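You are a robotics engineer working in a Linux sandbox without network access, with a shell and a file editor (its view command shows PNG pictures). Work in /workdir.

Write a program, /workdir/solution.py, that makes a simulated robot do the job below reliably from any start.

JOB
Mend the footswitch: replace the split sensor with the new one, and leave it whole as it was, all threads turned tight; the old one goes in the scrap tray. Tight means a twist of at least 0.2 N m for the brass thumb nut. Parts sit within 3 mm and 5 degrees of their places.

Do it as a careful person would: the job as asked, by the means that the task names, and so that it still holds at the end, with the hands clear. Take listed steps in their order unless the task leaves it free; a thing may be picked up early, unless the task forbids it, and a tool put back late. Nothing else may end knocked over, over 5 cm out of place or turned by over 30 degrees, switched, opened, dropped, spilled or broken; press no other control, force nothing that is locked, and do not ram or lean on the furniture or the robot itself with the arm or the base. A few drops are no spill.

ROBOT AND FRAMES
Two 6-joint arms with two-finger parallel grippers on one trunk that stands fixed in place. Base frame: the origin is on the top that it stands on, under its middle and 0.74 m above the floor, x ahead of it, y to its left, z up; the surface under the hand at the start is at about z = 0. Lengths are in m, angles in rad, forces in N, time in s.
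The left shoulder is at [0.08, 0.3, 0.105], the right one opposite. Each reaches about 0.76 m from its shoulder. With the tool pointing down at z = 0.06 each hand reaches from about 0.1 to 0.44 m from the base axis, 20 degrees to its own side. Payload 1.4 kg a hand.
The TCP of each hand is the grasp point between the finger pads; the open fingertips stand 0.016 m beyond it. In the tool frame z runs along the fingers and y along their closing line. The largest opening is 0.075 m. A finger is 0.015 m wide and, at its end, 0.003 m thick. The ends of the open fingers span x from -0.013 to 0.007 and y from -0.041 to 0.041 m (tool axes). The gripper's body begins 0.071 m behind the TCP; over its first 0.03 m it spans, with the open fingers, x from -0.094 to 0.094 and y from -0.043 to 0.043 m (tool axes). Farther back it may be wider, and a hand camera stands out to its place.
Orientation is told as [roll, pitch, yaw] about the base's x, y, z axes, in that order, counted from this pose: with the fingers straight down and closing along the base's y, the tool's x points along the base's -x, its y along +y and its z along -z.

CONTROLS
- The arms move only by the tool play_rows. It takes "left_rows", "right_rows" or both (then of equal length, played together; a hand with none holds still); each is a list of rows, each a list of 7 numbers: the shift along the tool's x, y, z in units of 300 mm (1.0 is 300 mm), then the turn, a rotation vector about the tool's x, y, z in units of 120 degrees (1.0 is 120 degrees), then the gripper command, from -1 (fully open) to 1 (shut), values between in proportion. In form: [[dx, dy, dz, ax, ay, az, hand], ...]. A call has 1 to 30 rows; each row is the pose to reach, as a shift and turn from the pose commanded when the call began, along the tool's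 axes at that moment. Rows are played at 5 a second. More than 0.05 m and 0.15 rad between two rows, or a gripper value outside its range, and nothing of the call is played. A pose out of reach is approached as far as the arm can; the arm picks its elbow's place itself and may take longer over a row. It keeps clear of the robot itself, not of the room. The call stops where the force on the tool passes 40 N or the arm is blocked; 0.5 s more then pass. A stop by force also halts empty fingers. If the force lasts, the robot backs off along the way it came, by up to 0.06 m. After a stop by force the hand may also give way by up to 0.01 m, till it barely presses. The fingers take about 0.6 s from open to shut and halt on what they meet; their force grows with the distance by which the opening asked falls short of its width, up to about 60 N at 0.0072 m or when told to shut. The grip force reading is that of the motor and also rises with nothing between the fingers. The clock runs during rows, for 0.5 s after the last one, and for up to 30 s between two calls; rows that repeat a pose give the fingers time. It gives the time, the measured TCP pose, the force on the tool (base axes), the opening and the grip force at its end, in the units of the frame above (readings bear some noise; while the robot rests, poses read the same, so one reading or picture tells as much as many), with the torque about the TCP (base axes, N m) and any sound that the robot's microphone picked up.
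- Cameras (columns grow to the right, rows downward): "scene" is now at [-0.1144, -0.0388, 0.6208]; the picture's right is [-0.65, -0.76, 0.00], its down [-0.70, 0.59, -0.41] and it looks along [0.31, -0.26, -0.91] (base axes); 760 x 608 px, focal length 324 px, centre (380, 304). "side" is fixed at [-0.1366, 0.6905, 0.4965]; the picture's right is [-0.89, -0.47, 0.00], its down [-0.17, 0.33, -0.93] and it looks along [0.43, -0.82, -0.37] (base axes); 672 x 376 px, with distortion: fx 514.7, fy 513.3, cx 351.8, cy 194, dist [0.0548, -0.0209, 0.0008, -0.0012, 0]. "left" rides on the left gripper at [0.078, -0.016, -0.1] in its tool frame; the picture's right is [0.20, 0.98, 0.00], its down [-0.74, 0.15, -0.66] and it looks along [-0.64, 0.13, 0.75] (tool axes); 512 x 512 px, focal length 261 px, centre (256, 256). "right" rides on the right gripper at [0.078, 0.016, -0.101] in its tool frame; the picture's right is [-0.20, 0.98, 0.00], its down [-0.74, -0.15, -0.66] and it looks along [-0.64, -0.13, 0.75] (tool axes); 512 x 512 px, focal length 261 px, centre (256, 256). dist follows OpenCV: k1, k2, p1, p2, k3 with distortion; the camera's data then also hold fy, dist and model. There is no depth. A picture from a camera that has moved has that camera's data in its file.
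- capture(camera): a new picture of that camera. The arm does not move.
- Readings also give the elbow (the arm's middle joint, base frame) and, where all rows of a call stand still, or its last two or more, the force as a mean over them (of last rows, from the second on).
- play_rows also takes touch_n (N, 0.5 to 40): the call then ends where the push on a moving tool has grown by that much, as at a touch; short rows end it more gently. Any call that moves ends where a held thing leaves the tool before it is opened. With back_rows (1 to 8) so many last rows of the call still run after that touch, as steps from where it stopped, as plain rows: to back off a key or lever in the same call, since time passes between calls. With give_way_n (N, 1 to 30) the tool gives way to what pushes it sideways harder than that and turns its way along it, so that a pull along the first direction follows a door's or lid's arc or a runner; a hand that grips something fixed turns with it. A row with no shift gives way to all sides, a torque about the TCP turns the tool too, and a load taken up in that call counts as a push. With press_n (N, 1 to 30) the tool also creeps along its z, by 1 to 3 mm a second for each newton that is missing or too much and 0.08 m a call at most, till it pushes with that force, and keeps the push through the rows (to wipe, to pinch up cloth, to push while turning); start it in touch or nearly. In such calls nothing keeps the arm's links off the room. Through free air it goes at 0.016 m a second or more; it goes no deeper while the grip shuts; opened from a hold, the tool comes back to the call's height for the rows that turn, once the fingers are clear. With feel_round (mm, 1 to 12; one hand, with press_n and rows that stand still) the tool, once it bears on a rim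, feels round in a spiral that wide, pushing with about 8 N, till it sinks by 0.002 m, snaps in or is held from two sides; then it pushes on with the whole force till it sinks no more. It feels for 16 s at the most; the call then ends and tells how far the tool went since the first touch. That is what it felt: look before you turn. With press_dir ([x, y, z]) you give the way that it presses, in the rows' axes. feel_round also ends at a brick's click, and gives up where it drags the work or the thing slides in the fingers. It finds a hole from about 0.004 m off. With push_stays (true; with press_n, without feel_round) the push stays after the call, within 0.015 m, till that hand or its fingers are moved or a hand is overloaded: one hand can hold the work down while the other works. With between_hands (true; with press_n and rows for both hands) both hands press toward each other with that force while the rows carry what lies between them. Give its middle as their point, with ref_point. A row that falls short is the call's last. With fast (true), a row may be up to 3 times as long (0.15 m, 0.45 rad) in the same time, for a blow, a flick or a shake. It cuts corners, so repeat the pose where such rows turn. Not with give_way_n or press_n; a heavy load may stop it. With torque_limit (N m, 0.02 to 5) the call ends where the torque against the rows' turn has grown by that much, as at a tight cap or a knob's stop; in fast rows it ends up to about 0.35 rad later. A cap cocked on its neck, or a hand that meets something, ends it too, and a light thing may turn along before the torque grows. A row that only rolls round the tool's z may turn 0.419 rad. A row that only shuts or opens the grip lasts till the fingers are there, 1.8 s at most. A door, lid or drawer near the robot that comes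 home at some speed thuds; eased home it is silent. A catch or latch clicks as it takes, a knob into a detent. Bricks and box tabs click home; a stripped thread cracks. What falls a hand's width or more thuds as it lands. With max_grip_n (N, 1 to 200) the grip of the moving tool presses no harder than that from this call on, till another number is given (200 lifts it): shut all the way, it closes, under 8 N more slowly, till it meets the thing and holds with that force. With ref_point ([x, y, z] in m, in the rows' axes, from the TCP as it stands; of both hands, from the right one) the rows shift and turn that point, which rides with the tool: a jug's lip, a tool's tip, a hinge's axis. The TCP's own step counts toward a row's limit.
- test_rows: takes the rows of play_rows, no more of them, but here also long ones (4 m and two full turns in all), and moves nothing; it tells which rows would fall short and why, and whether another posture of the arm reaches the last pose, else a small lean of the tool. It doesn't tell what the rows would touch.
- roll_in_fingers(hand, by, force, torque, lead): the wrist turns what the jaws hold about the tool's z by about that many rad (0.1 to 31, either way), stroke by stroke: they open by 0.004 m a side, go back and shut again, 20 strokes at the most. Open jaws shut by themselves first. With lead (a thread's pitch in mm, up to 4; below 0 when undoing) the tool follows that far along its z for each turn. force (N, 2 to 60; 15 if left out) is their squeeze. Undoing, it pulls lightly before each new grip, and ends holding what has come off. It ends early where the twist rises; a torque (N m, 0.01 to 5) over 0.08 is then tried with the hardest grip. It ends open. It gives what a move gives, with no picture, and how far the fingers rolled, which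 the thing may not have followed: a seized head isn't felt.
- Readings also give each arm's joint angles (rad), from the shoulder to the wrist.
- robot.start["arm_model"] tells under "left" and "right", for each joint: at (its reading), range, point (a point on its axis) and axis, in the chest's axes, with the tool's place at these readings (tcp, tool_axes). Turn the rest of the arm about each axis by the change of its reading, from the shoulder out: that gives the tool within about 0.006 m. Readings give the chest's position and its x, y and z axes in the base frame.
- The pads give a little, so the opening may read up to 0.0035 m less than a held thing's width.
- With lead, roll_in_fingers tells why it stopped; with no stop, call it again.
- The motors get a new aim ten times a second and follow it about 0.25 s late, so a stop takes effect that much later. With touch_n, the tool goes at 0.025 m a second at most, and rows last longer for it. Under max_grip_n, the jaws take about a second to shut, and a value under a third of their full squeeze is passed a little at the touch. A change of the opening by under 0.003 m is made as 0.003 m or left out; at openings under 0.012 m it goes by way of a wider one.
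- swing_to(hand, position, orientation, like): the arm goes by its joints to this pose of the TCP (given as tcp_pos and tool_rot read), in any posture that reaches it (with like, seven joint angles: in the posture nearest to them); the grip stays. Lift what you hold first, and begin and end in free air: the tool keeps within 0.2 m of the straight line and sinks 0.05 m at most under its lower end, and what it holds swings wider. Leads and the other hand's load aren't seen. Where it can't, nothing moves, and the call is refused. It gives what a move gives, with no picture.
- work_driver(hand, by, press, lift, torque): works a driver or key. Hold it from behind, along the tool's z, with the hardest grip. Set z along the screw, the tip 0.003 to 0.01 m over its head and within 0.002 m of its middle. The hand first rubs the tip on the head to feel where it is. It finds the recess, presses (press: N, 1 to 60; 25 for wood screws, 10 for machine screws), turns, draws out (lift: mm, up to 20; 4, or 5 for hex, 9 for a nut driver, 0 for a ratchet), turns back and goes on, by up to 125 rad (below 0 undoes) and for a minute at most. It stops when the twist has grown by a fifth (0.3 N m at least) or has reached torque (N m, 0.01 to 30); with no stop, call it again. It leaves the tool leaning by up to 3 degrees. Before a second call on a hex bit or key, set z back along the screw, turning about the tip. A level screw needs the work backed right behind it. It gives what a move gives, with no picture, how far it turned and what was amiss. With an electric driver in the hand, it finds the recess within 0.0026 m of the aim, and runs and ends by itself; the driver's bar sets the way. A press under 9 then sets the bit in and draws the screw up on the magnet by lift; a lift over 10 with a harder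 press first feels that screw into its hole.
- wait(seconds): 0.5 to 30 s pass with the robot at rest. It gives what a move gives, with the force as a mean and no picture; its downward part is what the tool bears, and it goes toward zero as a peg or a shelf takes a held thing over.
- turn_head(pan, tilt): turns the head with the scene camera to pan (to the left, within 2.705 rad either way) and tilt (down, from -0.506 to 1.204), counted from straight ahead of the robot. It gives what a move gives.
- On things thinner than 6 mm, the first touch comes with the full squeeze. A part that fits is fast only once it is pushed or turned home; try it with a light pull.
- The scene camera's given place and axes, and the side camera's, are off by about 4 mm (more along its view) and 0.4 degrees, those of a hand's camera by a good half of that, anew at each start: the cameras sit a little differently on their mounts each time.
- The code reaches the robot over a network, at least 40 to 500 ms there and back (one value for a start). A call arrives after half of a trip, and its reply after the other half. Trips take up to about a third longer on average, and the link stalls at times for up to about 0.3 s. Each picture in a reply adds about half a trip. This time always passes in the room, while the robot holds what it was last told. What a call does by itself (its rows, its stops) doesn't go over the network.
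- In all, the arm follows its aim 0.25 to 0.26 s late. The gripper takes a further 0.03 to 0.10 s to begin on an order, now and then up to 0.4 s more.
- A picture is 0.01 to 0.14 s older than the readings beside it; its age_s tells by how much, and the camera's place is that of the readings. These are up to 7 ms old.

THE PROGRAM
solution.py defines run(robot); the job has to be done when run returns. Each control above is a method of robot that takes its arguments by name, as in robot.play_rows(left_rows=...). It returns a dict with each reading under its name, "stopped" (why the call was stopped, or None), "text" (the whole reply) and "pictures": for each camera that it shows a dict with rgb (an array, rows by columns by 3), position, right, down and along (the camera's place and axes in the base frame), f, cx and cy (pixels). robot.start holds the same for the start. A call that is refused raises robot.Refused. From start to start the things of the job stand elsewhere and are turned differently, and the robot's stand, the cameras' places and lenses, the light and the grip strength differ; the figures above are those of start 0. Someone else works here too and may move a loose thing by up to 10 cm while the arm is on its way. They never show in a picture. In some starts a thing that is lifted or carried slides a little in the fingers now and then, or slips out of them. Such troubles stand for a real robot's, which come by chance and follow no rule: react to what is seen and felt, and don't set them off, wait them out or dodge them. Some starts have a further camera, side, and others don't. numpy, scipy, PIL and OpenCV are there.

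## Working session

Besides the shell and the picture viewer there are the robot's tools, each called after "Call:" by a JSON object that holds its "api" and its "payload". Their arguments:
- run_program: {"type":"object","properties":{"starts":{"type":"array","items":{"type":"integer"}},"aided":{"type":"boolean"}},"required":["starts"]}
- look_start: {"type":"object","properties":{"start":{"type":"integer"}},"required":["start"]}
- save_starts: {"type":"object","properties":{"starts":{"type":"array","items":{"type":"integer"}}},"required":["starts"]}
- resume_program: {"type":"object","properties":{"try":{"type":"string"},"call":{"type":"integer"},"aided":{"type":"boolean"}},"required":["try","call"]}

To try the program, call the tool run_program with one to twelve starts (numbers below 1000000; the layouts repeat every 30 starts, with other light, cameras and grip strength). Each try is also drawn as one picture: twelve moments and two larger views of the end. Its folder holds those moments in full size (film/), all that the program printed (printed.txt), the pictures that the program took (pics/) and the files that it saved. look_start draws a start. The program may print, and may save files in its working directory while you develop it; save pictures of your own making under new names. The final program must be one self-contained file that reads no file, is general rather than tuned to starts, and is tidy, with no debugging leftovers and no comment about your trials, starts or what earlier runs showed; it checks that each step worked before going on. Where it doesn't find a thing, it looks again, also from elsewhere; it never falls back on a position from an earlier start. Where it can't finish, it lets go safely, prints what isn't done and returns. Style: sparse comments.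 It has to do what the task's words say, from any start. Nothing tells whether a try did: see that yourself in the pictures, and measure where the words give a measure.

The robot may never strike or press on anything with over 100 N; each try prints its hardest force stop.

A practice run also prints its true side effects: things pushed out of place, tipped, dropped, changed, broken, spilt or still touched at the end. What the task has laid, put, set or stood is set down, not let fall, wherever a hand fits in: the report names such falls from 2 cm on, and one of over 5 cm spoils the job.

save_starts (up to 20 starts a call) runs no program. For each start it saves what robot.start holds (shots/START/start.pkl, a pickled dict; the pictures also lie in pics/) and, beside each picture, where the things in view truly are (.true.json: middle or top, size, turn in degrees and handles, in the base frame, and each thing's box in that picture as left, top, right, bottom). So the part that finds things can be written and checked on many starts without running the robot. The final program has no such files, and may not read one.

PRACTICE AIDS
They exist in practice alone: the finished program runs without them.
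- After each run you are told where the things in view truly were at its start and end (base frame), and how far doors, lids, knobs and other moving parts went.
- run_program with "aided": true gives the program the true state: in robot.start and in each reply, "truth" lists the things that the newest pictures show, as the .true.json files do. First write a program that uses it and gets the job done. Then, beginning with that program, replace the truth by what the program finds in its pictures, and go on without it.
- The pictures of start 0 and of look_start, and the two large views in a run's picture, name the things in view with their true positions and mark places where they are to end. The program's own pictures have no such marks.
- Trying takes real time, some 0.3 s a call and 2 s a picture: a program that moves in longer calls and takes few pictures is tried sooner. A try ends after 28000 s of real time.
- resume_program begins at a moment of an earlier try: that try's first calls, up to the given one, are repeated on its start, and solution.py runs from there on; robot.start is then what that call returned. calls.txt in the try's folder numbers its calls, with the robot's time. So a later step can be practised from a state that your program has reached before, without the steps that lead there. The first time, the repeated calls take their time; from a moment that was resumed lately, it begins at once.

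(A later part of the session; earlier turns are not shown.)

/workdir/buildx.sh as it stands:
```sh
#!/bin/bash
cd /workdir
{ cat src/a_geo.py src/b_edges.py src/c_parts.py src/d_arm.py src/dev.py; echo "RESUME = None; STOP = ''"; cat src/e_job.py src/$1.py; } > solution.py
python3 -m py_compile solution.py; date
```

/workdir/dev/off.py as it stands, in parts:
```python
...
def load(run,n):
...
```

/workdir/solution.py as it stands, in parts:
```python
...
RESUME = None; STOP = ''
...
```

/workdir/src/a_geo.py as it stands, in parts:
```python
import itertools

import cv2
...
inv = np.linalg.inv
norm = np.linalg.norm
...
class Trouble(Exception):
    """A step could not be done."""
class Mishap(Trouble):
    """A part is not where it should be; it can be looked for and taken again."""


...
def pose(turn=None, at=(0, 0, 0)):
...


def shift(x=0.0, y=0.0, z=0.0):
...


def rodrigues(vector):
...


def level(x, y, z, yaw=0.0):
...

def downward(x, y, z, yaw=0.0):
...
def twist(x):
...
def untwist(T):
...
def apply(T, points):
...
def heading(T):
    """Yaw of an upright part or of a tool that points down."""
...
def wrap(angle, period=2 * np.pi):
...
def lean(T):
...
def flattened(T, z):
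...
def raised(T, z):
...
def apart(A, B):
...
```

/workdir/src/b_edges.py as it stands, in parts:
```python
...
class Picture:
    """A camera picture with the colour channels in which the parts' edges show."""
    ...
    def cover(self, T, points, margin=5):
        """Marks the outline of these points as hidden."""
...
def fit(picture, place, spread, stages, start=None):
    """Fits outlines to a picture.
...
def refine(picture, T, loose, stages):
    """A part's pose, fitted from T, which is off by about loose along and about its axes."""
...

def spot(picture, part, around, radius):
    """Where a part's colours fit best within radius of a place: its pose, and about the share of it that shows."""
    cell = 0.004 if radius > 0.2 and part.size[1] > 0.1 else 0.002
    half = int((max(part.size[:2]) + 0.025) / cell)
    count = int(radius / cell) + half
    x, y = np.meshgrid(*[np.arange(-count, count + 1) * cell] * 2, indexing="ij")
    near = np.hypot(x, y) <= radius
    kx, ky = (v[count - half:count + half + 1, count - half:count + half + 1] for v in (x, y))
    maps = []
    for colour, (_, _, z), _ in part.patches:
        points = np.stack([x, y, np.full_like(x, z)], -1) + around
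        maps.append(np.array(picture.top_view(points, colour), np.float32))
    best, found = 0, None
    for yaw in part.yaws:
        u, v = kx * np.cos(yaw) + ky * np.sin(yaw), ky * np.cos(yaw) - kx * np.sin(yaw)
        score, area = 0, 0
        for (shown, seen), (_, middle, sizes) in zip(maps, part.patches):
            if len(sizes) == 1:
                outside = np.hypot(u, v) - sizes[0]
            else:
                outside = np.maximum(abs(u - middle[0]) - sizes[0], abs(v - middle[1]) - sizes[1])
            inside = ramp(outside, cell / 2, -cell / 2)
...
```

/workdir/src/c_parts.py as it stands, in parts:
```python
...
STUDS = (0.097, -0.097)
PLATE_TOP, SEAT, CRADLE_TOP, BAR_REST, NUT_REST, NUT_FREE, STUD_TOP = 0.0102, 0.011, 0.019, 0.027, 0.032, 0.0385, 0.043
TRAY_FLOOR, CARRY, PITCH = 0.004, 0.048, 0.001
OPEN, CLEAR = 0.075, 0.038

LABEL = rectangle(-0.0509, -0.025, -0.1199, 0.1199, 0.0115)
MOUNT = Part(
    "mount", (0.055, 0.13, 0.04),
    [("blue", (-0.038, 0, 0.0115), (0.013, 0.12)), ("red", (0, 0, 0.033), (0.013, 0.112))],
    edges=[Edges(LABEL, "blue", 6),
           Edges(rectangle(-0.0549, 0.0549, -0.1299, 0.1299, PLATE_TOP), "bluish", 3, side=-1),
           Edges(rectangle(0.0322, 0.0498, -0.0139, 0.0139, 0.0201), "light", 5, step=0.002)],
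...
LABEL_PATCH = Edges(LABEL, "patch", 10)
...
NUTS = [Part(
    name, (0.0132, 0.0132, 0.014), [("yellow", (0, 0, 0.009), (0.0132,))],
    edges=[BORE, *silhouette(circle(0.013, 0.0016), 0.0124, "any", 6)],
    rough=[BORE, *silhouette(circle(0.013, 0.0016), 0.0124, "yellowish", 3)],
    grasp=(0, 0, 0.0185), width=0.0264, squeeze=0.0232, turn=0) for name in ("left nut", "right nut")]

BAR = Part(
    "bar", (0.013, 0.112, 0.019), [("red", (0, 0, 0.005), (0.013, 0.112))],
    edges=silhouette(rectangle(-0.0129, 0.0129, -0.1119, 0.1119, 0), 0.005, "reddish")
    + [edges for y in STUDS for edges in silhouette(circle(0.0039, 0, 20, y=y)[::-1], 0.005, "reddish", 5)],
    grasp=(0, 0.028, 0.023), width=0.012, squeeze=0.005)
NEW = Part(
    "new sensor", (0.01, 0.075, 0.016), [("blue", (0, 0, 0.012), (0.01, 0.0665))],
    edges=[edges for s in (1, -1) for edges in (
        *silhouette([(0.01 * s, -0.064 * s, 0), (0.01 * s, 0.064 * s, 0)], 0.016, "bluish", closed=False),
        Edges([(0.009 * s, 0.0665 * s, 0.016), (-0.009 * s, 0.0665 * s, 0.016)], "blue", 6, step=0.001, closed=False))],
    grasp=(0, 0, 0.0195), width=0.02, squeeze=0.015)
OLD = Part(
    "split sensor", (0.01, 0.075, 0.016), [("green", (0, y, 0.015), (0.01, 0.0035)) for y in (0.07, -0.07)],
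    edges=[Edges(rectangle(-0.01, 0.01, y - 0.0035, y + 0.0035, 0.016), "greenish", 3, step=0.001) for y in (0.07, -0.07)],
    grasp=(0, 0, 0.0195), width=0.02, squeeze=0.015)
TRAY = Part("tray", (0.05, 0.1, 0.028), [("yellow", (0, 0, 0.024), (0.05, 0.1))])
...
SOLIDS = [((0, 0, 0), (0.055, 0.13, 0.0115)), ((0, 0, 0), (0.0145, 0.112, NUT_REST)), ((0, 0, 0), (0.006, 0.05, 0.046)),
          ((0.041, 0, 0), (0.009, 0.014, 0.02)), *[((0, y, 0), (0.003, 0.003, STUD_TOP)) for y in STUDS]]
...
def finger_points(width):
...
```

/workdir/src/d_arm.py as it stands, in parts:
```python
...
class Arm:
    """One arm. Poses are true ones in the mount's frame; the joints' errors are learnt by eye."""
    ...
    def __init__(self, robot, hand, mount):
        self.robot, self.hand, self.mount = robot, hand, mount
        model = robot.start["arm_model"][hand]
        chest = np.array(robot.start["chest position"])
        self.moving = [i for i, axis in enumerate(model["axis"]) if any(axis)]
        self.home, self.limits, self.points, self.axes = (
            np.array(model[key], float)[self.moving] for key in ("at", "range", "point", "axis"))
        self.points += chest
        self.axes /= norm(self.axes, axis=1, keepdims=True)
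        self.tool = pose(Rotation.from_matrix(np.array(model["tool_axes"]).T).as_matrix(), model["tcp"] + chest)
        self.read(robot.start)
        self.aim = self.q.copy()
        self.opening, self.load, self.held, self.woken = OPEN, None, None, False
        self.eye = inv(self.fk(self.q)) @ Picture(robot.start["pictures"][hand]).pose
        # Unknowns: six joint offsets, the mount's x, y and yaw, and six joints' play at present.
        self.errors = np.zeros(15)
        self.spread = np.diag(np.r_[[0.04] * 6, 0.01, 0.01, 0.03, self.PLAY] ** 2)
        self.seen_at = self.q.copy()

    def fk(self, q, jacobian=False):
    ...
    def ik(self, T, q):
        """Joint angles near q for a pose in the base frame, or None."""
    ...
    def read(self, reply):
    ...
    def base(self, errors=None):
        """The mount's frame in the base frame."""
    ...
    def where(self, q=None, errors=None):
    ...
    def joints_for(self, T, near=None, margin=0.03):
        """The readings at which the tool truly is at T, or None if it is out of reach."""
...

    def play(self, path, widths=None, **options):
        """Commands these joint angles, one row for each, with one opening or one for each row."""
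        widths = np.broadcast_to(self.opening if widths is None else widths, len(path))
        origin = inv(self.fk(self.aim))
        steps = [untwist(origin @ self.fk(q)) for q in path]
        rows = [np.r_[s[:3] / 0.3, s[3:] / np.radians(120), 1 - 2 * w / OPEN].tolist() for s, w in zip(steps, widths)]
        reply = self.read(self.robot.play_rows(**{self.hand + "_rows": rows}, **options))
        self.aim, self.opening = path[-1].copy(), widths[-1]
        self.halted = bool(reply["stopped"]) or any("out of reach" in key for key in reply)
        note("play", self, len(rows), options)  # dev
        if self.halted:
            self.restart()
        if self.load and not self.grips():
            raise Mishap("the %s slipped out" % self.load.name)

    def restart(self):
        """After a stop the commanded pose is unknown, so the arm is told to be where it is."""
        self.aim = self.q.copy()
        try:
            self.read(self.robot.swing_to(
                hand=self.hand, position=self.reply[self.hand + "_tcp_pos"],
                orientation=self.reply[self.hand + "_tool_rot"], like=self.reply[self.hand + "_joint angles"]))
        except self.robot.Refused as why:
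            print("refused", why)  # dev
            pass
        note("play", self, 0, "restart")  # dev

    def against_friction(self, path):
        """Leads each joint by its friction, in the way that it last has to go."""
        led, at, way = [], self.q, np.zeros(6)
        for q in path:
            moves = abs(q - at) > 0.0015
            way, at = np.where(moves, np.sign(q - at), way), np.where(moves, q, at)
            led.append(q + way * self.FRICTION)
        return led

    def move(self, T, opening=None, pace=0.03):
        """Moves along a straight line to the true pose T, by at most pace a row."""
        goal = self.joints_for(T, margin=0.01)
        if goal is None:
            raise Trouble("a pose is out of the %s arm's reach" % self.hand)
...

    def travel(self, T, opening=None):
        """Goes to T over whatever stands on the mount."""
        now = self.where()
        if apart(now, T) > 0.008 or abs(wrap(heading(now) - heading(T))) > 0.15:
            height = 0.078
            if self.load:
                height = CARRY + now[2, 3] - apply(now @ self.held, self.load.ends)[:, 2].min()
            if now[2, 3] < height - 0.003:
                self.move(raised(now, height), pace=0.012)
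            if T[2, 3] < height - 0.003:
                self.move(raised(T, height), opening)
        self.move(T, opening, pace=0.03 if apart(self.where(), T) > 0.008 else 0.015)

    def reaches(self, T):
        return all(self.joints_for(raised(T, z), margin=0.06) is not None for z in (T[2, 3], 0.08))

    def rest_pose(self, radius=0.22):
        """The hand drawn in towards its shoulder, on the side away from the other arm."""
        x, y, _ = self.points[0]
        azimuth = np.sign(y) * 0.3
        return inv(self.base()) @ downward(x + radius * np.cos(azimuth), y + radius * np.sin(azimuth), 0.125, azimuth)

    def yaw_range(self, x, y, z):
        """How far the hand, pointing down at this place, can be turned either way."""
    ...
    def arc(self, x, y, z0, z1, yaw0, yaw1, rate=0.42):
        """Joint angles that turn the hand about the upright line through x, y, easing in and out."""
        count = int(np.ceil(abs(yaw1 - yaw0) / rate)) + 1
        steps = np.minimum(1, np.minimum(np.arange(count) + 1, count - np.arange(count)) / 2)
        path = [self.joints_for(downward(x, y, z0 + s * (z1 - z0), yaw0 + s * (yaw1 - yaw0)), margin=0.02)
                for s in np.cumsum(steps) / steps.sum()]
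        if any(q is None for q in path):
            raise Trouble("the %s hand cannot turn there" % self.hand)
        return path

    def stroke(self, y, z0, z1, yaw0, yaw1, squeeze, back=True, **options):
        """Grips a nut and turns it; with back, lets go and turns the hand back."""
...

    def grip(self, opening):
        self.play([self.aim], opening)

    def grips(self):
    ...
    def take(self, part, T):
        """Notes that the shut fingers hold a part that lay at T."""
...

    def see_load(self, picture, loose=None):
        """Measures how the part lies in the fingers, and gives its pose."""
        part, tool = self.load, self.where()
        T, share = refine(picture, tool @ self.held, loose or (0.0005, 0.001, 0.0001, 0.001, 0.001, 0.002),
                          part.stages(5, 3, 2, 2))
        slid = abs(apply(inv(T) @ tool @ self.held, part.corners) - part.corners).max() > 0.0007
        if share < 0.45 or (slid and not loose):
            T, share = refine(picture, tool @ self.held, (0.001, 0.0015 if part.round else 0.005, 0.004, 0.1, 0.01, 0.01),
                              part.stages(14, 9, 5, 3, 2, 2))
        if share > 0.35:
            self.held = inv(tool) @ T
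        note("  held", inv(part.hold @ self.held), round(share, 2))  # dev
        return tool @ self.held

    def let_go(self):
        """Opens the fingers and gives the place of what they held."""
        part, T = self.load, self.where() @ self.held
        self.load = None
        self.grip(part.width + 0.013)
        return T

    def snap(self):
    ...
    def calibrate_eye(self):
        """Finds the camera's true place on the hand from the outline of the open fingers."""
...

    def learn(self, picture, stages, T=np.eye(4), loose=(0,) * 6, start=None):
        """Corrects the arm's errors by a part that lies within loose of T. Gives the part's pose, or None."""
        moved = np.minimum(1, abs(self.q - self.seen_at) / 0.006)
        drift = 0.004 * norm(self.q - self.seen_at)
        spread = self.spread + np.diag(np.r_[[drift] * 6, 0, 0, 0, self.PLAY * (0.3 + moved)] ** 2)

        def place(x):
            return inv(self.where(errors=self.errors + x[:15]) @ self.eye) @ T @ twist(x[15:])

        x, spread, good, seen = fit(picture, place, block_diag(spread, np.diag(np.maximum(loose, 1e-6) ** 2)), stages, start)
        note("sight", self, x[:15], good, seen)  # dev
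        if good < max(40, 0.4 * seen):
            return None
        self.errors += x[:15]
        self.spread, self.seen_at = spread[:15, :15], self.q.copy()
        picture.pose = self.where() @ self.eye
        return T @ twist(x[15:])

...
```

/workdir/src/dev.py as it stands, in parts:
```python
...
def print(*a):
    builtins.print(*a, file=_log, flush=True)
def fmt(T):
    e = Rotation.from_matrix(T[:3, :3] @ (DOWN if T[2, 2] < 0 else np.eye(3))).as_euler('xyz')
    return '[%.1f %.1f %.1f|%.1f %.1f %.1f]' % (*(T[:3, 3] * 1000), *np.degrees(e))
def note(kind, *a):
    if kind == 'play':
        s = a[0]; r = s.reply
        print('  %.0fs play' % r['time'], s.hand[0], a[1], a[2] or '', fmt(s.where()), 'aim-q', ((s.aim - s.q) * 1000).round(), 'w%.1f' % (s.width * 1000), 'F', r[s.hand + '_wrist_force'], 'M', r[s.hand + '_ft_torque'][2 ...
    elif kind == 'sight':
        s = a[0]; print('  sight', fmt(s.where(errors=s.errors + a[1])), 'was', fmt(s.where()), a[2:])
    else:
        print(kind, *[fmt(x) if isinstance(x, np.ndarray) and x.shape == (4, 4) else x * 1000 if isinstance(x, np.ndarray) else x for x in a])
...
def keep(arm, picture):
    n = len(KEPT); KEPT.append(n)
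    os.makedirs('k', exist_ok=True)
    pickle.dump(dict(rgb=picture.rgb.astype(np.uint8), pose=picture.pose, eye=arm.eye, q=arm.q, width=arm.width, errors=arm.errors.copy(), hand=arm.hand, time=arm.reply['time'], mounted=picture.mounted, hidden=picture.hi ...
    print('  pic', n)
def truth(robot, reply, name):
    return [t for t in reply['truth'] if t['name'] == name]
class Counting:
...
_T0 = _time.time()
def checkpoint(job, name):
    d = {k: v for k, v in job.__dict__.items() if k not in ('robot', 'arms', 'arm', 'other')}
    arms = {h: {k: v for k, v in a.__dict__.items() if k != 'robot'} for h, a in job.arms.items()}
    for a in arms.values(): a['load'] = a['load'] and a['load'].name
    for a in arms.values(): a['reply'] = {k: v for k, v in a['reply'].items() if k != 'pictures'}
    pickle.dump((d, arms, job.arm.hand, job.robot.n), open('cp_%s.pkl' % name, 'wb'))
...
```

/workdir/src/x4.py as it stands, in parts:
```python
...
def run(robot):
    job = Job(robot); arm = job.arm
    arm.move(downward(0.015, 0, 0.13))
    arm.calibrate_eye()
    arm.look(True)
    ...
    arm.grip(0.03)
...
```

```bash
cd /workdir && cp -r src src_v1 && python3 - <<'EOF'
import re
def sub(path, old, new, count=1):
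    s = open(path).read()
    assert old in s, (path, old)
    open(path, 'w').write(s.replace(old, new, count))

# ---- spot: optional yaws, coarser cell for wide searches
sub('src/b_edges.py', 'def spot(picture, part, around, radius):', 'def spot(picture, part, around, radius, yaws=None):')
sub('src/b_edges.py', 'cell = 0.004 if radius > 0.2 and part.size[1] > 0.1 else 0.002',
    'cell = 0.002 if radius < 0.2 else 0.004 if part.size[1] > 0.09 else 0.003')
sub('src/b_edges.py', 'for yaw in part.yaws:', 'for yaw in part.yaws if yaws is None else yaws:')

sub('src/c_parts.py', 'OPEN, CLEAR = 0.075, 0.038\n', 'OPEN, CLEAR, HARD = 0.075, 0.038, 0.0185\nTIGHT = 0.36\n')

d = 'src/d_arm.py'
sub(d, 'self.opening, self.load, self.held, self.woken = OPEN, None, None, False',
    'self.opening, self.load, self.held = OPEN, None, None\n        self.woken = self.sighted = False')
s = open(d).read()
a, b = s.index('    def play(self'), s.index('    def travel(self')
s = s[:a] + '''    def play(self, path, widths=None, **options):
        """Commands these joint angles, one row for each, with one opening or one for each row."""
        widths = np.broadcast_to(self.opening if widths is None else widths, len(path))
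        origin = inv(self.fk(self.aim))
        steps = [untwist(origin @ self.fk(q)) for q in path]
        rows = [np.r_[s[:3] / 0.3, s[3:] / np.radians(120), 1 - 2 * w / OPEN].tolist() for s, w in zip(steps, widths)]
        reply = self.read(self.robot.play_rows(**{self.hand + "_rows": rows}, **options))
        self.aim, self.opening = path[-1].copy(), widths[-1]
        halted = reply["stopped"] or any("out of reach" in key for key in reply)
        note("play", self, len(rows), options)  # dev
        if halted:
            self.restart()
        if self.load and not self.grips():
            raise Mishap("the %s slipped out" % self.load.name)
        if halted:
            raise Mishap("the %s arm was stopped" % self.hand)

    def restart(self):
        """After a stop the commanded pose is unknown, so the arm is told to be where it is."""
        self.aim = self.q.copy()
        with contextlib.suppress(self.robot.Refused):
            self.read(self.robot.swing_to(
                hand=self.hand, position=self.reply[self.hand + "_tcp_pos"],
                orientation=self.reply[self.hand + "_tool_rot"], like=self.reply[self.hand + "_joint angles"]))
            note("play", self, 0, "restart")  # dev

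    def against_friction(self, path, insist=False):
        """Leads each joint by its friction in the way that it last has to go; with insist, by its lag if that is more."""
        led, at, way = [], self.q, np.zeros(6)
        for q in path:
            moves = abs(q - at) > 0.0015
            way, at = np.where(moves, np.sign(q - at), way), np.where(moves, q, at)
            led.append(q + way * np.clip(insist * way * (self.aim - self.q), self.FRICTION, 0.02))
        return led

    def move(self, T, opening=None, pace=0.03, insist=False):
        """Moves along a straight line to the true pose T, by at most pace a row."""
        goal = self.joints_for(T, margin=0.01)
        if goal is None:
            raise Mishap("a pose is out of the %s arm's reach" % self.hand)
        a, b = self.fk(self.aim), self.fk(goal)
        turn = (goal - self.aim)[[0, 5]] @ np.sign(self.axes[[0, 5], 2])
        turn += wrap(heading(b) - heading(a) - turn)
        tilt = untwist(inv(level(0, 0, 0, turn) @ a) @ b)[3:]
        count = int(np.ceil(max(1, norm(b[:3, 3] - a[:3, 3]) / pace, (abs(turn) + norm(tilt)) / 0.12)))
        path, q = [], self.aim
        for s in np.arange(1, count + 1) / count:
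            R = rodrigues([0, 0, s * turn]) @ a[:3, :3] @ rodrigues(s * tilt)
            q = self.ik(pose(R, a[:3, 3] + s * (b[:3, 3] - a[:3, 3])), q)
            if q is None:
                raise Mishap("a path is out of the %s arm's reach" % self.hand)
            q = np.clip(q, self.limits[:, 0] + 0.01, self.limits[:, 1] - 0.01)
            path.append(q)
        path = self.against_friction(path, insist)
        for k in range(0, count, 28):
            self.play(path[k:k + 28], opening)

''' + s[b:]
a, b = s.index('    def reaches(self'), s.index('    def rest_pose(self')
s = s[:a] + '''    def hover(self, T, opening=None):
        """Goes to T, over the mount, and makes sure of it by a look."""
        for _ in range(3):
            self.travel(T, opening)
            picture = self.look()
            if picture.mounted and apart(self.where(), T) < 0.008:
                return picture
        raise Mishap("the %s hand has lost sight of the footswitch" % self.hand)

    def rise(self, height=0.08):
        now = self.where()
        if now[2, 3] < height - 0.003:
            self.move(raised(now, height), pace=0.012)

''' + s[a:]
s = s.replace('raise Trouble("the %s hand cannot turn there"', 'raise Mishap("the %s hand cannot turn there"')
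s = s.replace('''            if now[2, 3] < height - 0.003:
                self.move(raised(now, height), pace=0.012)
            if T[2, 3]''', '''            self.rise(height)
            if T[2, 3]''')
s = s.replace('''    def grip(self, opening):''', '''    def twist(self):
        return self.reply[self.hand + "_ft_torque"][2]

    def grip(self, opening):''')
a, b = s.index('    def see_load(self'), s.index('    def let_go(self')
s = s[:a] + '''    def see_load(self, picture, loose=(0.0005, 0.001, 0.0001, 0.001, 0.001, 0.002)):
        """Measures how the part lies in the fingers, and gives its pose."""
        part, tool = self.load, self.where()
        T, share = refine(picture, tool @ self.held, loose, part.stages(5, 3, 2, 2))
        slid, better = refine(picture, tool @ self.held, (0.001, 0.003 if part.round else 0.005, 0.004, 0.1, 0.01, 0.01),
                              part.stages(14, 9, 5, 3, 2, 2))
        if better > share + 0.15:
            T, share = slid, better
        if share > 0.35:
            self.held = inv(tool) @ T
        note("  held", inv(part.hold @ self.held), round(share, 2), tool @ self.held)  # dev
        return tool @ self.held

''' + s[b:]
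a = s.index('    def learn(self')
s = s[:a] + '''    def learn(self, picture, stages, T=np.eye(4), loose=(0,) * 6, moved=None):
        """Corrects the arm's errors by a part that lies within loose of T. Gives the part's pose, or None.

        moved is the mount's rough pose, if it is not where it was thought to be.
        """
        start = np.zeros(21)
        if moved is not None:
            start[6:9] = *moved[:2, 3], heading(moved)
        turned = abs(self.q - self.seen_at)
        drift = np.r_[[0.004 * norm(turned)] * 6, [0.0002 + norm(start[6:8]) + 0.2 * abs(start[8])] * 3,
                      self.PLAY * (0.3 + np.minimum(1, turned / 0.006))]
        drift[8] *= 4
        spread = block_diag(self.spread + np.diag(drift ** 2), np.diag(np.maximum(loose, 1e-6) ** 2))

        def place(x):
            return inv(self.where(errors=self.errors + x[:15]) @ self.eye) @ T @ twist(x[15:])

        x, spread, good, seen = fit(picture, place, spread, stages, start)
        note("sight", self, x[:15], good, seen)  # dev
        if good < max(40, (0.4 if moved is None else 0.5) * seen):
            return None
        self.errors += x[:15]
        self.spread, self.seen_at = spread[:15, :15], self.q.copy()
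        picture.pose = self.where() @ self.eye
        return T @ twist(x[15:])

    def look(self):
        """Takes a picture and, where it shows the mount, corrects the arm's errors by it."""
        picture = self.snap()
        hidden = picture.hidden.copy()
        if self.load:
            picture.cover(inv(self.eye) @ self.held, self.load.corners, 3)

        def sight(*reaches, moved=None):
            stages = [([LABEL_PATCH], reach) for reach in reaches] + MOUNT.stages(6, 4, 2, 2)
            return self.learn(picture, stages, moved=moved) is not None

        if norm(self.q - self.seen_at) > 0.5:
            picture.mounted = self.sighted and (sight(16, 10) or sight())
        else:
            picture.mounted = self.sighted and (sight() or sight(20, 10))
        if not picture.mounted:
            T, share = spot(picture, MOUNT, (0, 0, 0), 0.13, np.radians(np.arange(-44, 45, 4)))
            picture.mounted = share > 0.25 and sight(40, 25, 15, 10, moved=T)
        self.sighted |= picture.mounted
        picture.hidden = hidden
        keep(self, picture)  # dev
        return picture
'''
open(d, 'w').write(s)
sub('src/a_geo.py', 'import itertools\n', 'import contextlib\n')
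sub('src/a_geo.py', '"""A part is not where it should be; it can be looked for and taken again."""', '"""A step went wrong, but can be begun again."""')
EOF
cat > src/e_job.py <<'EOF'


# ---------------------------------------------------------------- the job

class Job:
    def __init__(self, robot):
        self.robot = robot
        self.head = robot.start["pictures"]["scene"]["position"]
        self.arms = [Arm(robot, hand, np.eye(4)) for hand in ("left", "right")]
        self.arm = self.arms[0]
        self.at = {BAR: shift(z=BAR_REST), OLD: shift(z=SEAT), NEW: None, TRAY: None,
                   **{nut: shift(0, y, NUT_REST) for nut, y in STUDS_OF.items()}}

    # ------------------------------------------------------------ finding things

    def overview(self, target):
        """A picture from the head, turned towards a point of the base frame."""
        towards = target - np.array(self.head)
        tilt = np.arctan2(-towards[2], norm(towards[:2]))
        self.robot.turn_head(pan=float(np.arctan2(towards[1], towards[0])), tilt=float(np.clip(tilt, 0, 1.2)))
        return Picture(self.robot.capture(camera="scene")["pictures"]["scene"])

    def survey(self):
        """Finds the footswitch and what belongs to it, and makes the nearer arm ready."""
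        picture = Picture(self.robot.start["pictures"]["scene"])
        mount, share = spot(picture, MOUNT, (0.25, 0, 0), 0.5)
        for y in (-0.3, 0.3, 0):
            if share > 0.35:
                break
            for arm in self.arms:
                if arm.points[0, 1] * y > 0:
                    arm.move(arm.rest_pose(0.16))
            other = self.overview(np.array([0.25, y, 0]))
            T, more = spot(other, MOUNT, (0.25, y, 0), 0.4)
            if more > share:
                picture, mount, share = other, T, more
        if share < 0.2:
            raise Trouble("the footswitch is not to be seen")
        picture.pose = inv(mount) @ picture.pose
        for part in (NEW, TRAY):
            self.at[part] = self.spot(picture, part, np.eye(4), 0.5)
        for arm in self.arms:
            arm.mount = mount
        self.arms.sort(key=lambda arm: norm(arm.points[0, :2] - mount[:2, 3]))
        self.arm = self.arms[0]
        self.use(self.arm)

    def use(self, arm):
        """Clears the way for an arm; before its first work it looks at its fingers and at the mount."""
        for idle in self.arms:
            if idle is not arm and idle.woken and apart(idle.where(), idle.rest_pose()) > 0.03:
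                idle.travel(idle.rest_pose())
        if arm.woken:
            return
        arm.move(arm.rest_pose(), OPEN)
        shoulder = apply(inv(arm.base()), arm.points[0])[:2]
        outward, distance = np.arctan2(-shoulder[1], -shoulder[0]), norm(shoulder)
        x, y = shoulder * (1 - min(distance, 0.33) / distance)
        sightings, calibrated = 0, False
        for turn, z in ((0, 0.125), (0.9, 0.1), (-0.9, 0.1), (0.4, 0.125), (-0.4, 0.11)):
            arm.move(downward(x, y, z, outward + turn))
            calibrated = calibrated or arm.calibrate_eye()
            sightings += arm.look().mounted
            if calibrated and sightings >= (1 if arm is self.arm else 3):
                break
        if arm is self.arm and not sightings:
            raise Trouble("the %s hand does not see the footswitch" % arm.hand)
        arm.woken = True

    def floor(self, x, y):
        if abs(x) < 0.055 and abs(y) < 0.13:
            return PLATE_TOP
        return TRAY_FLOOR if self.in_tray([(x, y, 0)]) else 0.0

    def in_tray(self, points):
        tray = self.at[TRAY]
        return tray is not None and (abs(apply(inv(tray), points)[:, :2]) < TRAY.size[:2]).all()

    def spot(self, picture, part, around, radius):
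        """A part's rough pose, turned as near as can be to around; look-alikes are left out."""
        hidden, view = picture.hidden.copy(), inv(picture.pose)
        if part is NEW:
            picture.cover(view, LABEL, 3)
        if part in NUTS or part is TRAY:
            for nut in NUTS:
                if nut is not part and apart(self.at[nut], around) > 0.02:
                    picture.cover(view @ self.at[nut], nut.corners * 0.9, 1)
        T, share = spot(picture, part, around[:3, 3], radius)
        picture.hidden = hidden
        if share < (0.3 if part in (OLD, TRAY) else 0.45):
            return None
        return level(*T[:3, 3], heading(around) + (0 if part.round else wrap(heading(T) - heading(around), np.pi)))

    def height_on_stud(self, picture, nut, y, z):
        T, share = refine(picture, shift(0, y, z), (0.0004, 0.0004, 0.003, 0, 0, 0), nut.stages(7, 4, 2, 2))
        return T[2, 3] if share > 0.4 and NUT_REST - 0.002 < T[2, 3] < STUD_TOP else None

    def locate(self, arm, part, guess, picture=None):
        """A part's pose as the hand's camera sees it near guess, or None."""
        picture = picture or arm.look()
        for y in STUDS * part.round:
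            z = apart(guess, shift(0, y)) < 0.01 and self.height_on_stud(picture, part, y, min(guess[2, 3], NUT_FREE))
            if z:
                return level(0, y, z, heading(guess))
        T = self.spot(picture, part, guess, 0.025)
        if T is None or apart(T, guess) > 0.02:
            T = self.spot(picture, part, guess, 0.12)
        if T is None:
            return None
        spin = 0 if part.round else 0.05
        free, share = refine(picture, T, (0.006, 0.006, 0.012, 0.08, 0.08 if part.round else 0.02, spin),
                             part.stages(12, 8, 5, 3, 2, 2))
        if share < 0.3:
            return None
        floor = self.floor(*free[:2, 3])
        z = min([floor] + [SEAT, BAR_REST, NUT_REST] * (floor == PLATE_TOP), key=lambda z: abs(z - free[2, 3]))
        if not picture.mounted and part is NEW and lean(free) < 0.12:
            flat = arm.learn(picture, part.stages(12, 8, 5, 3, 2, 2), flattened(T, z), (0.01, 0.01, 0, 0, 0, 0.05))
            return free if flat is None else flat
        if abs(z - free[2, 3]) < 0.004 and lean(free) < 0.1:
            flat, flat_share = refine(picture, flattened(free, z), (0.004, 0.004, 0, 0, 0, spin), part.stages(6, 3, 2, 2))
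            if flat_share > 0.6 * share:
                return flat
        return free

    def search(self, part, arm):
        """Yields likely places of a part, as seen from the head and then by the hand from further places."""
        last = self.at[part]
        around = np.eye(4) if last is None else flattened(last, 0)
        for offset in (None, (0, 0), (0, 0.15), (0, -0.15), (0.06, 0.3), (0.06, -0.3), (-0.06, 0.07), (0.08, -0.07)):
            pictures = []
            if offset:
                view = self.view_pose(arm, np.clip(around[0, 3] + offset[0], -0.06, 0.04), around[1, 3] + offset[1])
                if view is None:
                    continue
                self.use(arm)
                arm.travel(view, None if arm.load else OPEN)
                pictures.append(arm.look())
            pictures.append(self.overview(apply(arm.base(), around[:3, 3])))
            pictures[-1].pose = inv(arm.base()) @ pictures[-1].pose
            for picture in pictures:
                T = self.spot(picture, part, around, 0.5 if last is None else 0.3)
                if T is not None:
                    yield raised(T, self.floor(*T[:2, 3]))

    def view_pose(self, arm, x, y):
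        out = np.array([x, y]) - apply(inv(arm.base()), arm.points[0])[:2]
        T = downward(x, y, 0.115, np.arctan2(out[1], out[0]))
        return T if norm(out) > 0.13 and arm.joints_for(T) is not None else None

    # ------------------------------------------------------------ taking and placing

    def clearance(self, tool, part):
        solids = [(shift(*middle), size) for middle, size in SOLIDS]
        solids += [(self.at[other], other.size) for other in (*NUTS, BAR) if other is not part]
        gaps = []
        for T, size in solids:
            points = apply(inv(T) @ tool, finger_points(part.width + 0.012))
            gaps.append(np.c_[abs(points[:, :2]) - size[:2], points[:, 2] - size[2] + 0.003].max(1).min())
        return min(gaps)

    def facing(self, arm, part, T):
        """Of the like poses of a part, the one in which the arm holds it best, or None."""
        best, least = None, np.inf
        for turn in np.arange(0, 6.28, np.pi / 12 if part.round else np.pi):
            like = T @ level(0, 0, 0, turn)
            tool = like @ part.hold
            if arm.reaches(tool):
                cost = abs(arm.joints_for(tool)[5]) + 0.5 * (turn > 0 and not part.round)
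                if part.round:
                    cost -= 1000 * min(self.clearance(tool, part), 0.004)
                if cost < least:
                    best, least = like, cost
        return best

    def aside(self, part, arms):
        """A free place for a part that these arms reach."""
        places = [shift(0.08, 0.04), shift(0.13, 0.04)] + [level(0, y, 0, np.pi / 2) for y in (0.19, 0.24, 0.29, -0.17)]
        if part.round:
            places = [shift(0.037, 1.14 * side * STUDS_OF[part], PLATE_TOP) for side in (1, -1)] + places[2:]
        for T in places:
            points = apply(T, np.linspace(*part.ends, 20))
            gaps = [(abs(apply(inv(place), points)[:, :2]) - other.size[:2]).max(1).min()
                    for other, place in self.at.items() if other is not part and place is not None]
            if min(gaps) > part.size[0] + 0.008 and all(self.facing(arm, part, T) is not None for arm in arms):
                return T
        raise Trouble("there is no free place for the %s" % part.name)

    def approach(self, arm, part, T):
        """Brings the open fingers round a part, by looks on the way down; None if it is not there."""
        opening = CLEAR if part.round else part.width + 0.024
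        near = False
        for _ in range(8):
            tool = shift(z=part.size[2] + 0.022 - part.hold[2, 3]) @ T @ part.hold
            if not near:
                tool = raised(tool, np.clip(tool[2, 3] + 0.04, 0.085, 0.1))
                if arm.joints_for(tool) is None:
                    tool = raised(tool, 0.08)
            arm.travel(tool, opening)
            seen = self.locate(arm, part, T)
            if seen is None:
                return None
            astray = abs(apply(inv(T) @ seen, part.ends)[:, :2] - part.ends[:, :2]).max()
            self.at[part] = T = seen
            if astray > 0.02 or apart(arm.where(), T @ part.hold) > 0.02 or not arm.reaches(T @ part.hold):
                T, near = self.facing(arm, part, T), False
                if T is None:
                    raise Mishap("the %s is out of reach" % part.name)
            elif near and astray < 0.004:
                arm.move(T @ part.hold, pace=0.008)
                return T
            else:
                near = True
        return None

    def pick(self, part, arm):
        """Finds a part and lifts it with this arm; if only the other arm reaches it, that one brings it nearer."""
        known = [] if self.at[part] is None else [self.at[part]]
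        for T in itertools.chain(known, self.search(part, arm)):
            taker = next((taker for taker in (arm, *self.arms) if self.facing(taker, part, T) is not None), None)
            if taker is None:
                continue
            self.use(taker)
            T = self.approach(taker, part, self.facing(taker, part, T))
            if T is not None:
                taker.grip(part.squeeze)
                taker.take(part, T)
                self.lift(taker)
                if taker is not arm:
                    self.put_down(taker, self.aside(part, self.arms))
                    self.pick(part, arm)
                return
        raise Trouble("the %s is not to be found within reach" % part.name)

    def lift(self, arm):
        """Lifts what the hand holds straight up, and gives its pose."""
        lowest = apply(arm.where() @ arm.held, arm.load.ends)[:, 2].min()
        if lowest < CARRY - 0.002:
            arm.move(shift(z=CARRY - lowest) @ arm.where(), pace=0.006)
        return arm.see_load(arm.look())

    def put_down(self, arm, goal):
        """Carries the load over goal, lowers it till it bears, and lets go."""
        part = arm.load
        goal = self.facing(arm, part, goal)
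        if goal is None:
            raise Mishap("the %s cannot be put there" % part.name)
        for _ in range(3):
            arm.travel(raised(goal, CARRY) @ inv(arm.held))
            if apart(arm.see_load(arm.look()), goal) < 0.01:
                break
        self.lower(arm, goal)

    def lower(self, arm, goal):
        part = arm.load
        for above in (0.008, 0.002, -0.003, -0.007, -0.011, -0.015, -0.019):
            tool = shift(z=above) @ goal @ inv(arm.held)
            arm.move(tool, pace=0.012)
            if arm.where()[2, 3] - tool[2, 3] > 0.002 and above < 0.005:
                break
        self.at[part] = flattened(arm.let_go(), goal[2, 3])
        arm.rise()

    def press(self, arm, goal, depth):
        """Lowers the load to depth under goal; where it catches, rubs it round. Tells if it got to goal."""
        arm.move(shift(z=-depth) @ goal @ inv(arm.held), pace=0.004)
        for radius in (0.002, 0.0035, None):
            T = arm.see_load(arm.look())
            if apply(T, arm.load.ends)[:, 2].mean() < goal[2, 3] + 0.002 or not radius:
                return radius is not None
            tool = shift(z=-depth) @ goal @ inv(arm.held)
            ring = [shift(radius * np.cos(a), radius * np.sin(a)) @ tool for a in np.arange(12) * np.pi / 5] + [tool]
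            path = [arm.joints_for(T, margin=0) for T in ring]
            if any(q is None for q in path):
                return False
            arm.play(arm.against_friction(path))

    def insert(self, arm, goal, entry):
        """Lines the load up over goal, just above the height at which it may catch, and lowers it home."""
        part = arm.load
        goal = self.facing(arm, part, goal)
        if goal is None:
            raise Mishap("the place of the %s is out of reach" % part.name)
        over = raised(goal, entry + 0.004)
        for _ in range(3):
            arm.see_load(arm.hover(raised(goal, CARRY) @ inv(arm.held)))
            for count in range(6):
                arm.move(over @ inv(arm.held), pace=0.01, insist=count > 0)
                T = arm.see_load(arm.look())
                miss = norm((apply(T, part.ends) - apply(over, part.ends))[:, :2], axis=1).max()
                note("  miss", round(miss * 1000, 2))  # dev
                if miss < 0.0007 + 0.0001 * count:
                    break
            halfway = raised(goal, max(goal[2, 3], entry - 0.005))
            if self.press(arm, halfway, 0.001) and (halfway[2, 3] == goal[2, 3] or self.press(arm, goal, 0.002)):
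                self.at[part] = arm.let_go()
                return
        raise Mishap("the %s does not go home" % part.name)

    def recover(self):
        """Sets down what is still held and lifts the hands."""
        for arm in self.arms:
            if arm.load and arm.grips():
                self.lift(arm)
                self.put_down(arm, self.aside(arm.load, [arm]))
            elif arm.load:
                part, T = arm.load, arm.let_go()
                self.at[part] = flattened(T, self.floor(*T[:2, 3]))
            elif arm.opening < CLEAR:
                arm.grip(max(CLEAR, arm.width))
            arm.rise()

    def attempt(self, step, *args):
        """Does a step, beginning it again after each mishap."""
        for count in range(8):
            try:
                if count:
                    self.recover()
                return step(*args)
            except (Mishap, self.robot.Refused) as mishap:
                why = str(mishap)
                note("MISHAP", why)  # dev
        raise Trouble(why)

    # ------------------------------------------------------------ the nuts

    def nut_height(self, nut, picture=None):
        """Measures how high a nut sits on its stud; if it is not there, notes where it is."""
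        y, z = STUDS_OF[nut], self.at[nut][2, 3]
        z = self.height_on_stud(picture or self.arm.look(), nut, y, z)
        if z is None:
            self.at[nut] = shift(0, y, PLATE_TOP)
            raise Mishap("the %s is not seen on its stud" % nut.name)
        self.at[nut] = shift(0, y, z)
        return z

    def on_stud(self, nut):
        T = self.at[nut]
        return apart(T, shift(0, STUDS_OF[nut])) < 0.004 and T[2, 3] > NUT_REST - 0.002

    def straddle(self, nut, yaw):
        """Puts the open fingers round a nut on its stud, and gives the nut's height."""
        arm, y = self.arm, STUDS_OF[nut]
        self.use(arm)
        z = self.nut_height(nut, arm.hover(downward(0, y, 0.08, yaw), CLEAR))
        arm.move(downward(0, y, z + NUT_GRASP, yaw), pace=0.01)
        return self.nut_height(nut)

    def take_off(self, nut):
        arm, y = self.arm, STUDS_OF[nut]
        if not self.on_stud(nut):
            return self.set_aside(nut)
        low, high = arm.yaw_range(0, y, 0.055)
        rise = PITCH * (high - low) / (2 * np.pi)
        z = self.straddle(nut, low)
        for count in range(20):
            start = min(z, NUT_FREE)
            if z > NUT_FREE + 0.0001:
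                break
            arm.stroke(y, start + NUT_GRASP, start + rise + NUT_GRASP, low, high,
                       HARD if z < NUT_REST + 0.0006 else nut.squeeze)
            z += rise
            self.at[nut] = shift(0, y, min(z, NUT_FREE))
            if count % 4 == 1 and z < NUT_FREE - 0.0012:
                z = self.nut_height(nut)
        else:
            raise Mishap("the %s does not come up its stud" % nut.name)
        arm.stroke(y, start + NUT_GRASP, start + NUT_GRASP, low, (low + high) / 2, nut.squeeze, back=False)
        arm.take(nut, self.at[nut])
        holding = arm.where()
        if self.lift(arm)[2, 3] < STUD_TOP - 0.001:
            arm.move(holding)
            arm.let_go()
            raise Mishap("the %s is still on its thread" % nut.name)
        self.put_down(arm, self.aside(nut, [arm]))

    def put_on(self, nut):
        """Starts a nut on its stud, runs it down and turns it tight."""
        arm, y = self.arm, STUDS_OF[nut]
        if not self.on_stud(nut):
            self.pick(nut, arm)
            self.insert(arm, shift(0, y, NUT_FREE), STUD_TOP)
            self.at[nut] = shift(0, y, NUT_FREE)
        low, high = arm.yaw_range(0, y, 0.055)
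        drop = PITCH * (high - low) / (2 * np.pi)
        z = self.straddle(nut, high)
        for count in range(20):
            if z - drop < NUT_REST + 0.0004:
                break
            arm.stroke(y, z + NUT_GRASP - 0.0005, z - drop + NUT_GRASP - 0.0005, high, low, nut.squeeze)
            z -= drop
            self.at[nut] = shift(0, y, z)
            if count % 3 == 1 or z < NUT_REST + 0.002:
                z = self.nut_height(nut)
        else:
            raise Mishap("the %s does not run down its stud" % nut.name)
        self.tighten(y, low, high)
        if self.nut_height(nut) > NUT_REST + 0.001:
            raise Mishap("the %s is tight before it is down" % nut.name)
        arm.rise()

    def tighten(self, y, low, high):
        """Turns a nut by long steps till it bears, then by short ones till it is tight."""
        arm, z, peak = self.arm, NUT_REST + NUT_GRASP, 0
        for _ in range(5):
            yaw = high - 0.1
            arm.move(downward(0, y, z, yaw))
            friction = np.clip(arm.twist(), 0.04, 0.2)
            arm.grip(HARD)
            if not arm.grips():
                raise Mishap("the fingers missed a nut")
            while peak < TIGHT and yaw > low + 0.1:
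                step = min(0.42 if peak < 0.1 else 0.09, yaw - low)
                arm.stroke(y, z, z, yaw, yaw - step, HARD, back=False)
                yaw, peak = yaw - step, max(peak, arm.twist() - friction)
            arm.grip(CLEAR)
            if peak >= TIGHT:
                return
            arm.play(arm.against_friction(arm.arc(0, y, z, z, yaw, high)), fast=True)
            arm.look()
        raise Mishap("a nut does not get tight")

    # ------------------------------------------------------------ the other parts

    def set_aside(self, part):
        self.pick(part, self.arm)
        self.put_down(self.arm, self.aside(part, [self.arm]))

    def find_tray(self, arm):
        self.at[TRAY] = next(self.search(TRAY, arm), None)
        if self.at[TRAY] is None:
            raise Trouble("the scrap tray is not to be seen")

    def scrap(self):
        if self.at[TRAY] is None:
            self.find_tray(self.arm)
        arm = next((arm for arm in self.arms if self.facing(arm, OLD, self.at[TRAY]) is not None), None)
        if arm is None:
            self.at[TRAY] = None
            raise Mishap("the scrap tray is out of reach")
        self.pick(OLD, arm)
        for _ in range(5):
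            goal = self.facing(arm, OLD, raised(self.at[TRAY], TRAY_FLOOR))
            if goal is None:
                break
            arm.travel(raised(goal, CARRY) @ inv(arm.held))
            picture = arm.look()
            arm.see_load(picture)
            picture.cover(inv(arm.eye) @ arm.held, OLD.corners)
            tray = self.spot(picture, TRAY, raised(goal, 0), 0.12)
            if tray is None:
                self.find_tray(arm)
                continue
            self.at[TRAY] = tray
            if apart(tray, goal) < 0.012 and abs(wrap(heading(tray) - heading(goal))) < 0.15:
                self.lower(arm, raised(tray, TRAY_FLOOR))
                T = self.locate(arm, OLD, self.at[OLD])
                if T is not None and self.in_tray(apply(T, OLD.ends)):
                    return
                break
        raise Mishap("the split sensor is not in the tray")

    def fit_part(self, part, height, entry):
        arm, goal = self.arm, shift(z=height)
        self.pick(part, arm)
        self.insert(arm, goal, entry)
        arm.rise(0.07)
        T = self.locate(arm, part, self.at[part])
        if T is not None:
            self.at[part] = T
        if T is None or norm(abs(apply(T, part.ends)) - abs(apply(goal, part.ends)), axis=1).max() > 0.002:
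            raise Mishap("the %s does not sit in its place" % part.name)

    def retire(self):
        self.recover()
        for arm in self.arms:
            if arm.woken:
                arm.travel(arm.rest_pose(), OPEN)


def run(robot):
    job = Job(robot)
    steps = [("find the footswitch", Job.survey),
             *[("take off the " + nut.name, Job.take_off, nut) for nut in NUTS],
             ("take off the bar", Job.set_aside, BAR),
             ("scrap the split sensor", Job.scrap),
             ("fit the new sensor", Job.fit_part, NEW, SEAT, CRADLE_TOP),
             ("put back the bar", Job.fit_part, BAR, BAR_REST, STUD_TOP),
             *[("put back and tighten the " + nut.name, Job.put_on, nut) for nut in NUTS]]
    job, steps = dev_begin(job, robot, steps)  # dev
    try:
        while steps:
            job.attempt(steps[0][1], job, *steps[0][2:])
            if checkpoint(job, steps[0][0]): return  # dev
            steps.pop(0)
    except Trouble as why:
        print("Stopped: %s. Not done: %s." % (why, "; ".join(step[0] for step in steps)))
    try:
        job.attempt(job.retire)
    except Trouble as why:
        print("The hands are not clear: %s." % why)
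EOF
python3 - <<'EOF'
def sub(path, old, new, count=1):
    s = open(path).read()
    assert old in s, (path, old)
    open(path, 'w').write(s.replace(old, new, count))
import os; os.chdir('/workdir')
sub('src/a_geo.py', 'import contextlib\n', 'import contextlib\nimport itertools\n')
sub('src/c_parts.py', 'for name in ("left nut", "right nut")]\n', 'for name in ("left nut", "right nut")]\nSTUDS_OF = dict(zip(NUTS, STUDS))\n')
sub('src/c_parts.py', 'grasp=(0, 0, 0.0185), width=0.0264', 'grasp=(0, 0, NUT_GRASP), width=0.0264')
sub('src/c_parts.py', 'TIGHT = 0.36\n', 'NUT_GRASP, TIGHT = 0.0185, 0.36\n')
s = open('src/dev.py').read()
s = s[:s.index('def checkpoint(')] + '''SHORT = dict(zip(["find the footswitch", "take off the left nut", "take off the right nut", "take off the bar", "scrap the split sensor", "fit the new sensor", "put back the bar", "put back and tighten the left nut", "put back and tighten the right nut"], "survey undo0 undo1 baroff scrap new baron nut0 nut1".split()))
def checkpoint(job, name):
    name = SHORT.get(name, name)
    arms = [{k: v for k, v in a.__dict__.items() if k != 'robot'} for a in job.arms]
    for a in arms: a['load'] = a['load'] and a['load'].name
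    for a in arms: a['reply'] = {k: v for k, v in a['reply'].items() if k != 'pictures'}
    pickle.dump(({p.name: T for p, T in job.at.items()}, job.head, arms, job.robot.n), open('cp_%s.pkl' % name, 'wb'))
    print('=== checkpoint', name, 'call', job.robot.n, 'sim', max(a['reply']['time'] for a in arms), 'real %.0f' % (_time.time() - _T0))
    return name == STOP
def restore(robot, path):
    at, head, arms, n = pickle.load(open(path, 'rb'))
    parts = {p.name: p for p in (*NUTS, BAR, NEW, OLD, TRAY)}
    job = Job.__new__(Job); job.robot = Counting(robot, n); job.arms = []; job.head = head
    job.at = {parts[k]: T for k, T in at.items()}
    for a in arms:
        arm = Arm.__new__(Arm); arm.__dict__.update(a); arm.robot = job.robot; arm.load = parts.get(a['load']); job.arms.append(arm)
    job.arm = job.arms[0]
    return job
def dev_begin(job, robot, steps):
    if RESUME:
        return restore(robot, '/workdir/runs/%s/cp_%s.pkl' % RESUME), steps[[SHORT[s[0]] for s in steps].index(RESUME[1]) + 1:]
    return Job(Counting(robot)), steps
'''
s = s.replace("""    builtins.print(*a, file=_log, flush=True)
""", """    builtins.print(*a, file=_log, flush=True)
    if str(a[0]).startswith(('MISHAP', 'Stopped', 'The hands')): builtins.print(*a)
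""")
s = s.replace("""    print('  pic', n)
""", """    print('  pic', n, truths(arm))
def truths(arm):
    out = []
    for t in getattr(arm.robot, 'last_truth', []):
        if t['name'] in ('sensor', 'split sensor', 'red pressure bar', 'brass thumb nut', 'sensor mount') and (t['foot_top_z'][1] > 0.05 or t['tilt']):
            out.append('%s %s yaw %s tilt %s z %s' % (t['name'], t['centre'], t['yaw'], t['tilt'], t['foot_top_z']))
    return '; '.join(out)
""")
s = s.replace("""    if kind == 'play':""", """    if kind == 'MISHAP':
        import traceback; print('MISHAP', *a); print(traceback.format_exc()[-500:])
    elif kind == 'play':""")
open('src/dev.py', 'w').write(s)
sub('src/e_job.py', '    job = Job(robot)\n', '    job = None if RESUME else Job(robot)\n')
EOF
cat > src/x7.py <<'EOF'

def run(robot):
    job = Job(Counting(robot))
    job.attempt(job.survey)
    arm = job.arm
    def shuttle():
        job.pick(NEW, arm)
        job.put_down(arm, job.aside(NEW, [arm]))
    def again():
        job.pick(NEW, arm)
        job.put_down(arm, level(0, 0.19, 0, np.pi / 2))
    job.attempt(shuttle); checkpoint(job, 'a')
    job.attempt(again); checkpoint(job, 'b')
EOF
./buildx.sh x7; python3 -m pyflakes solution.py 2>/dev/null | head
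```

```text
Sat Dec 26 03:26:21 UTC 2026
```

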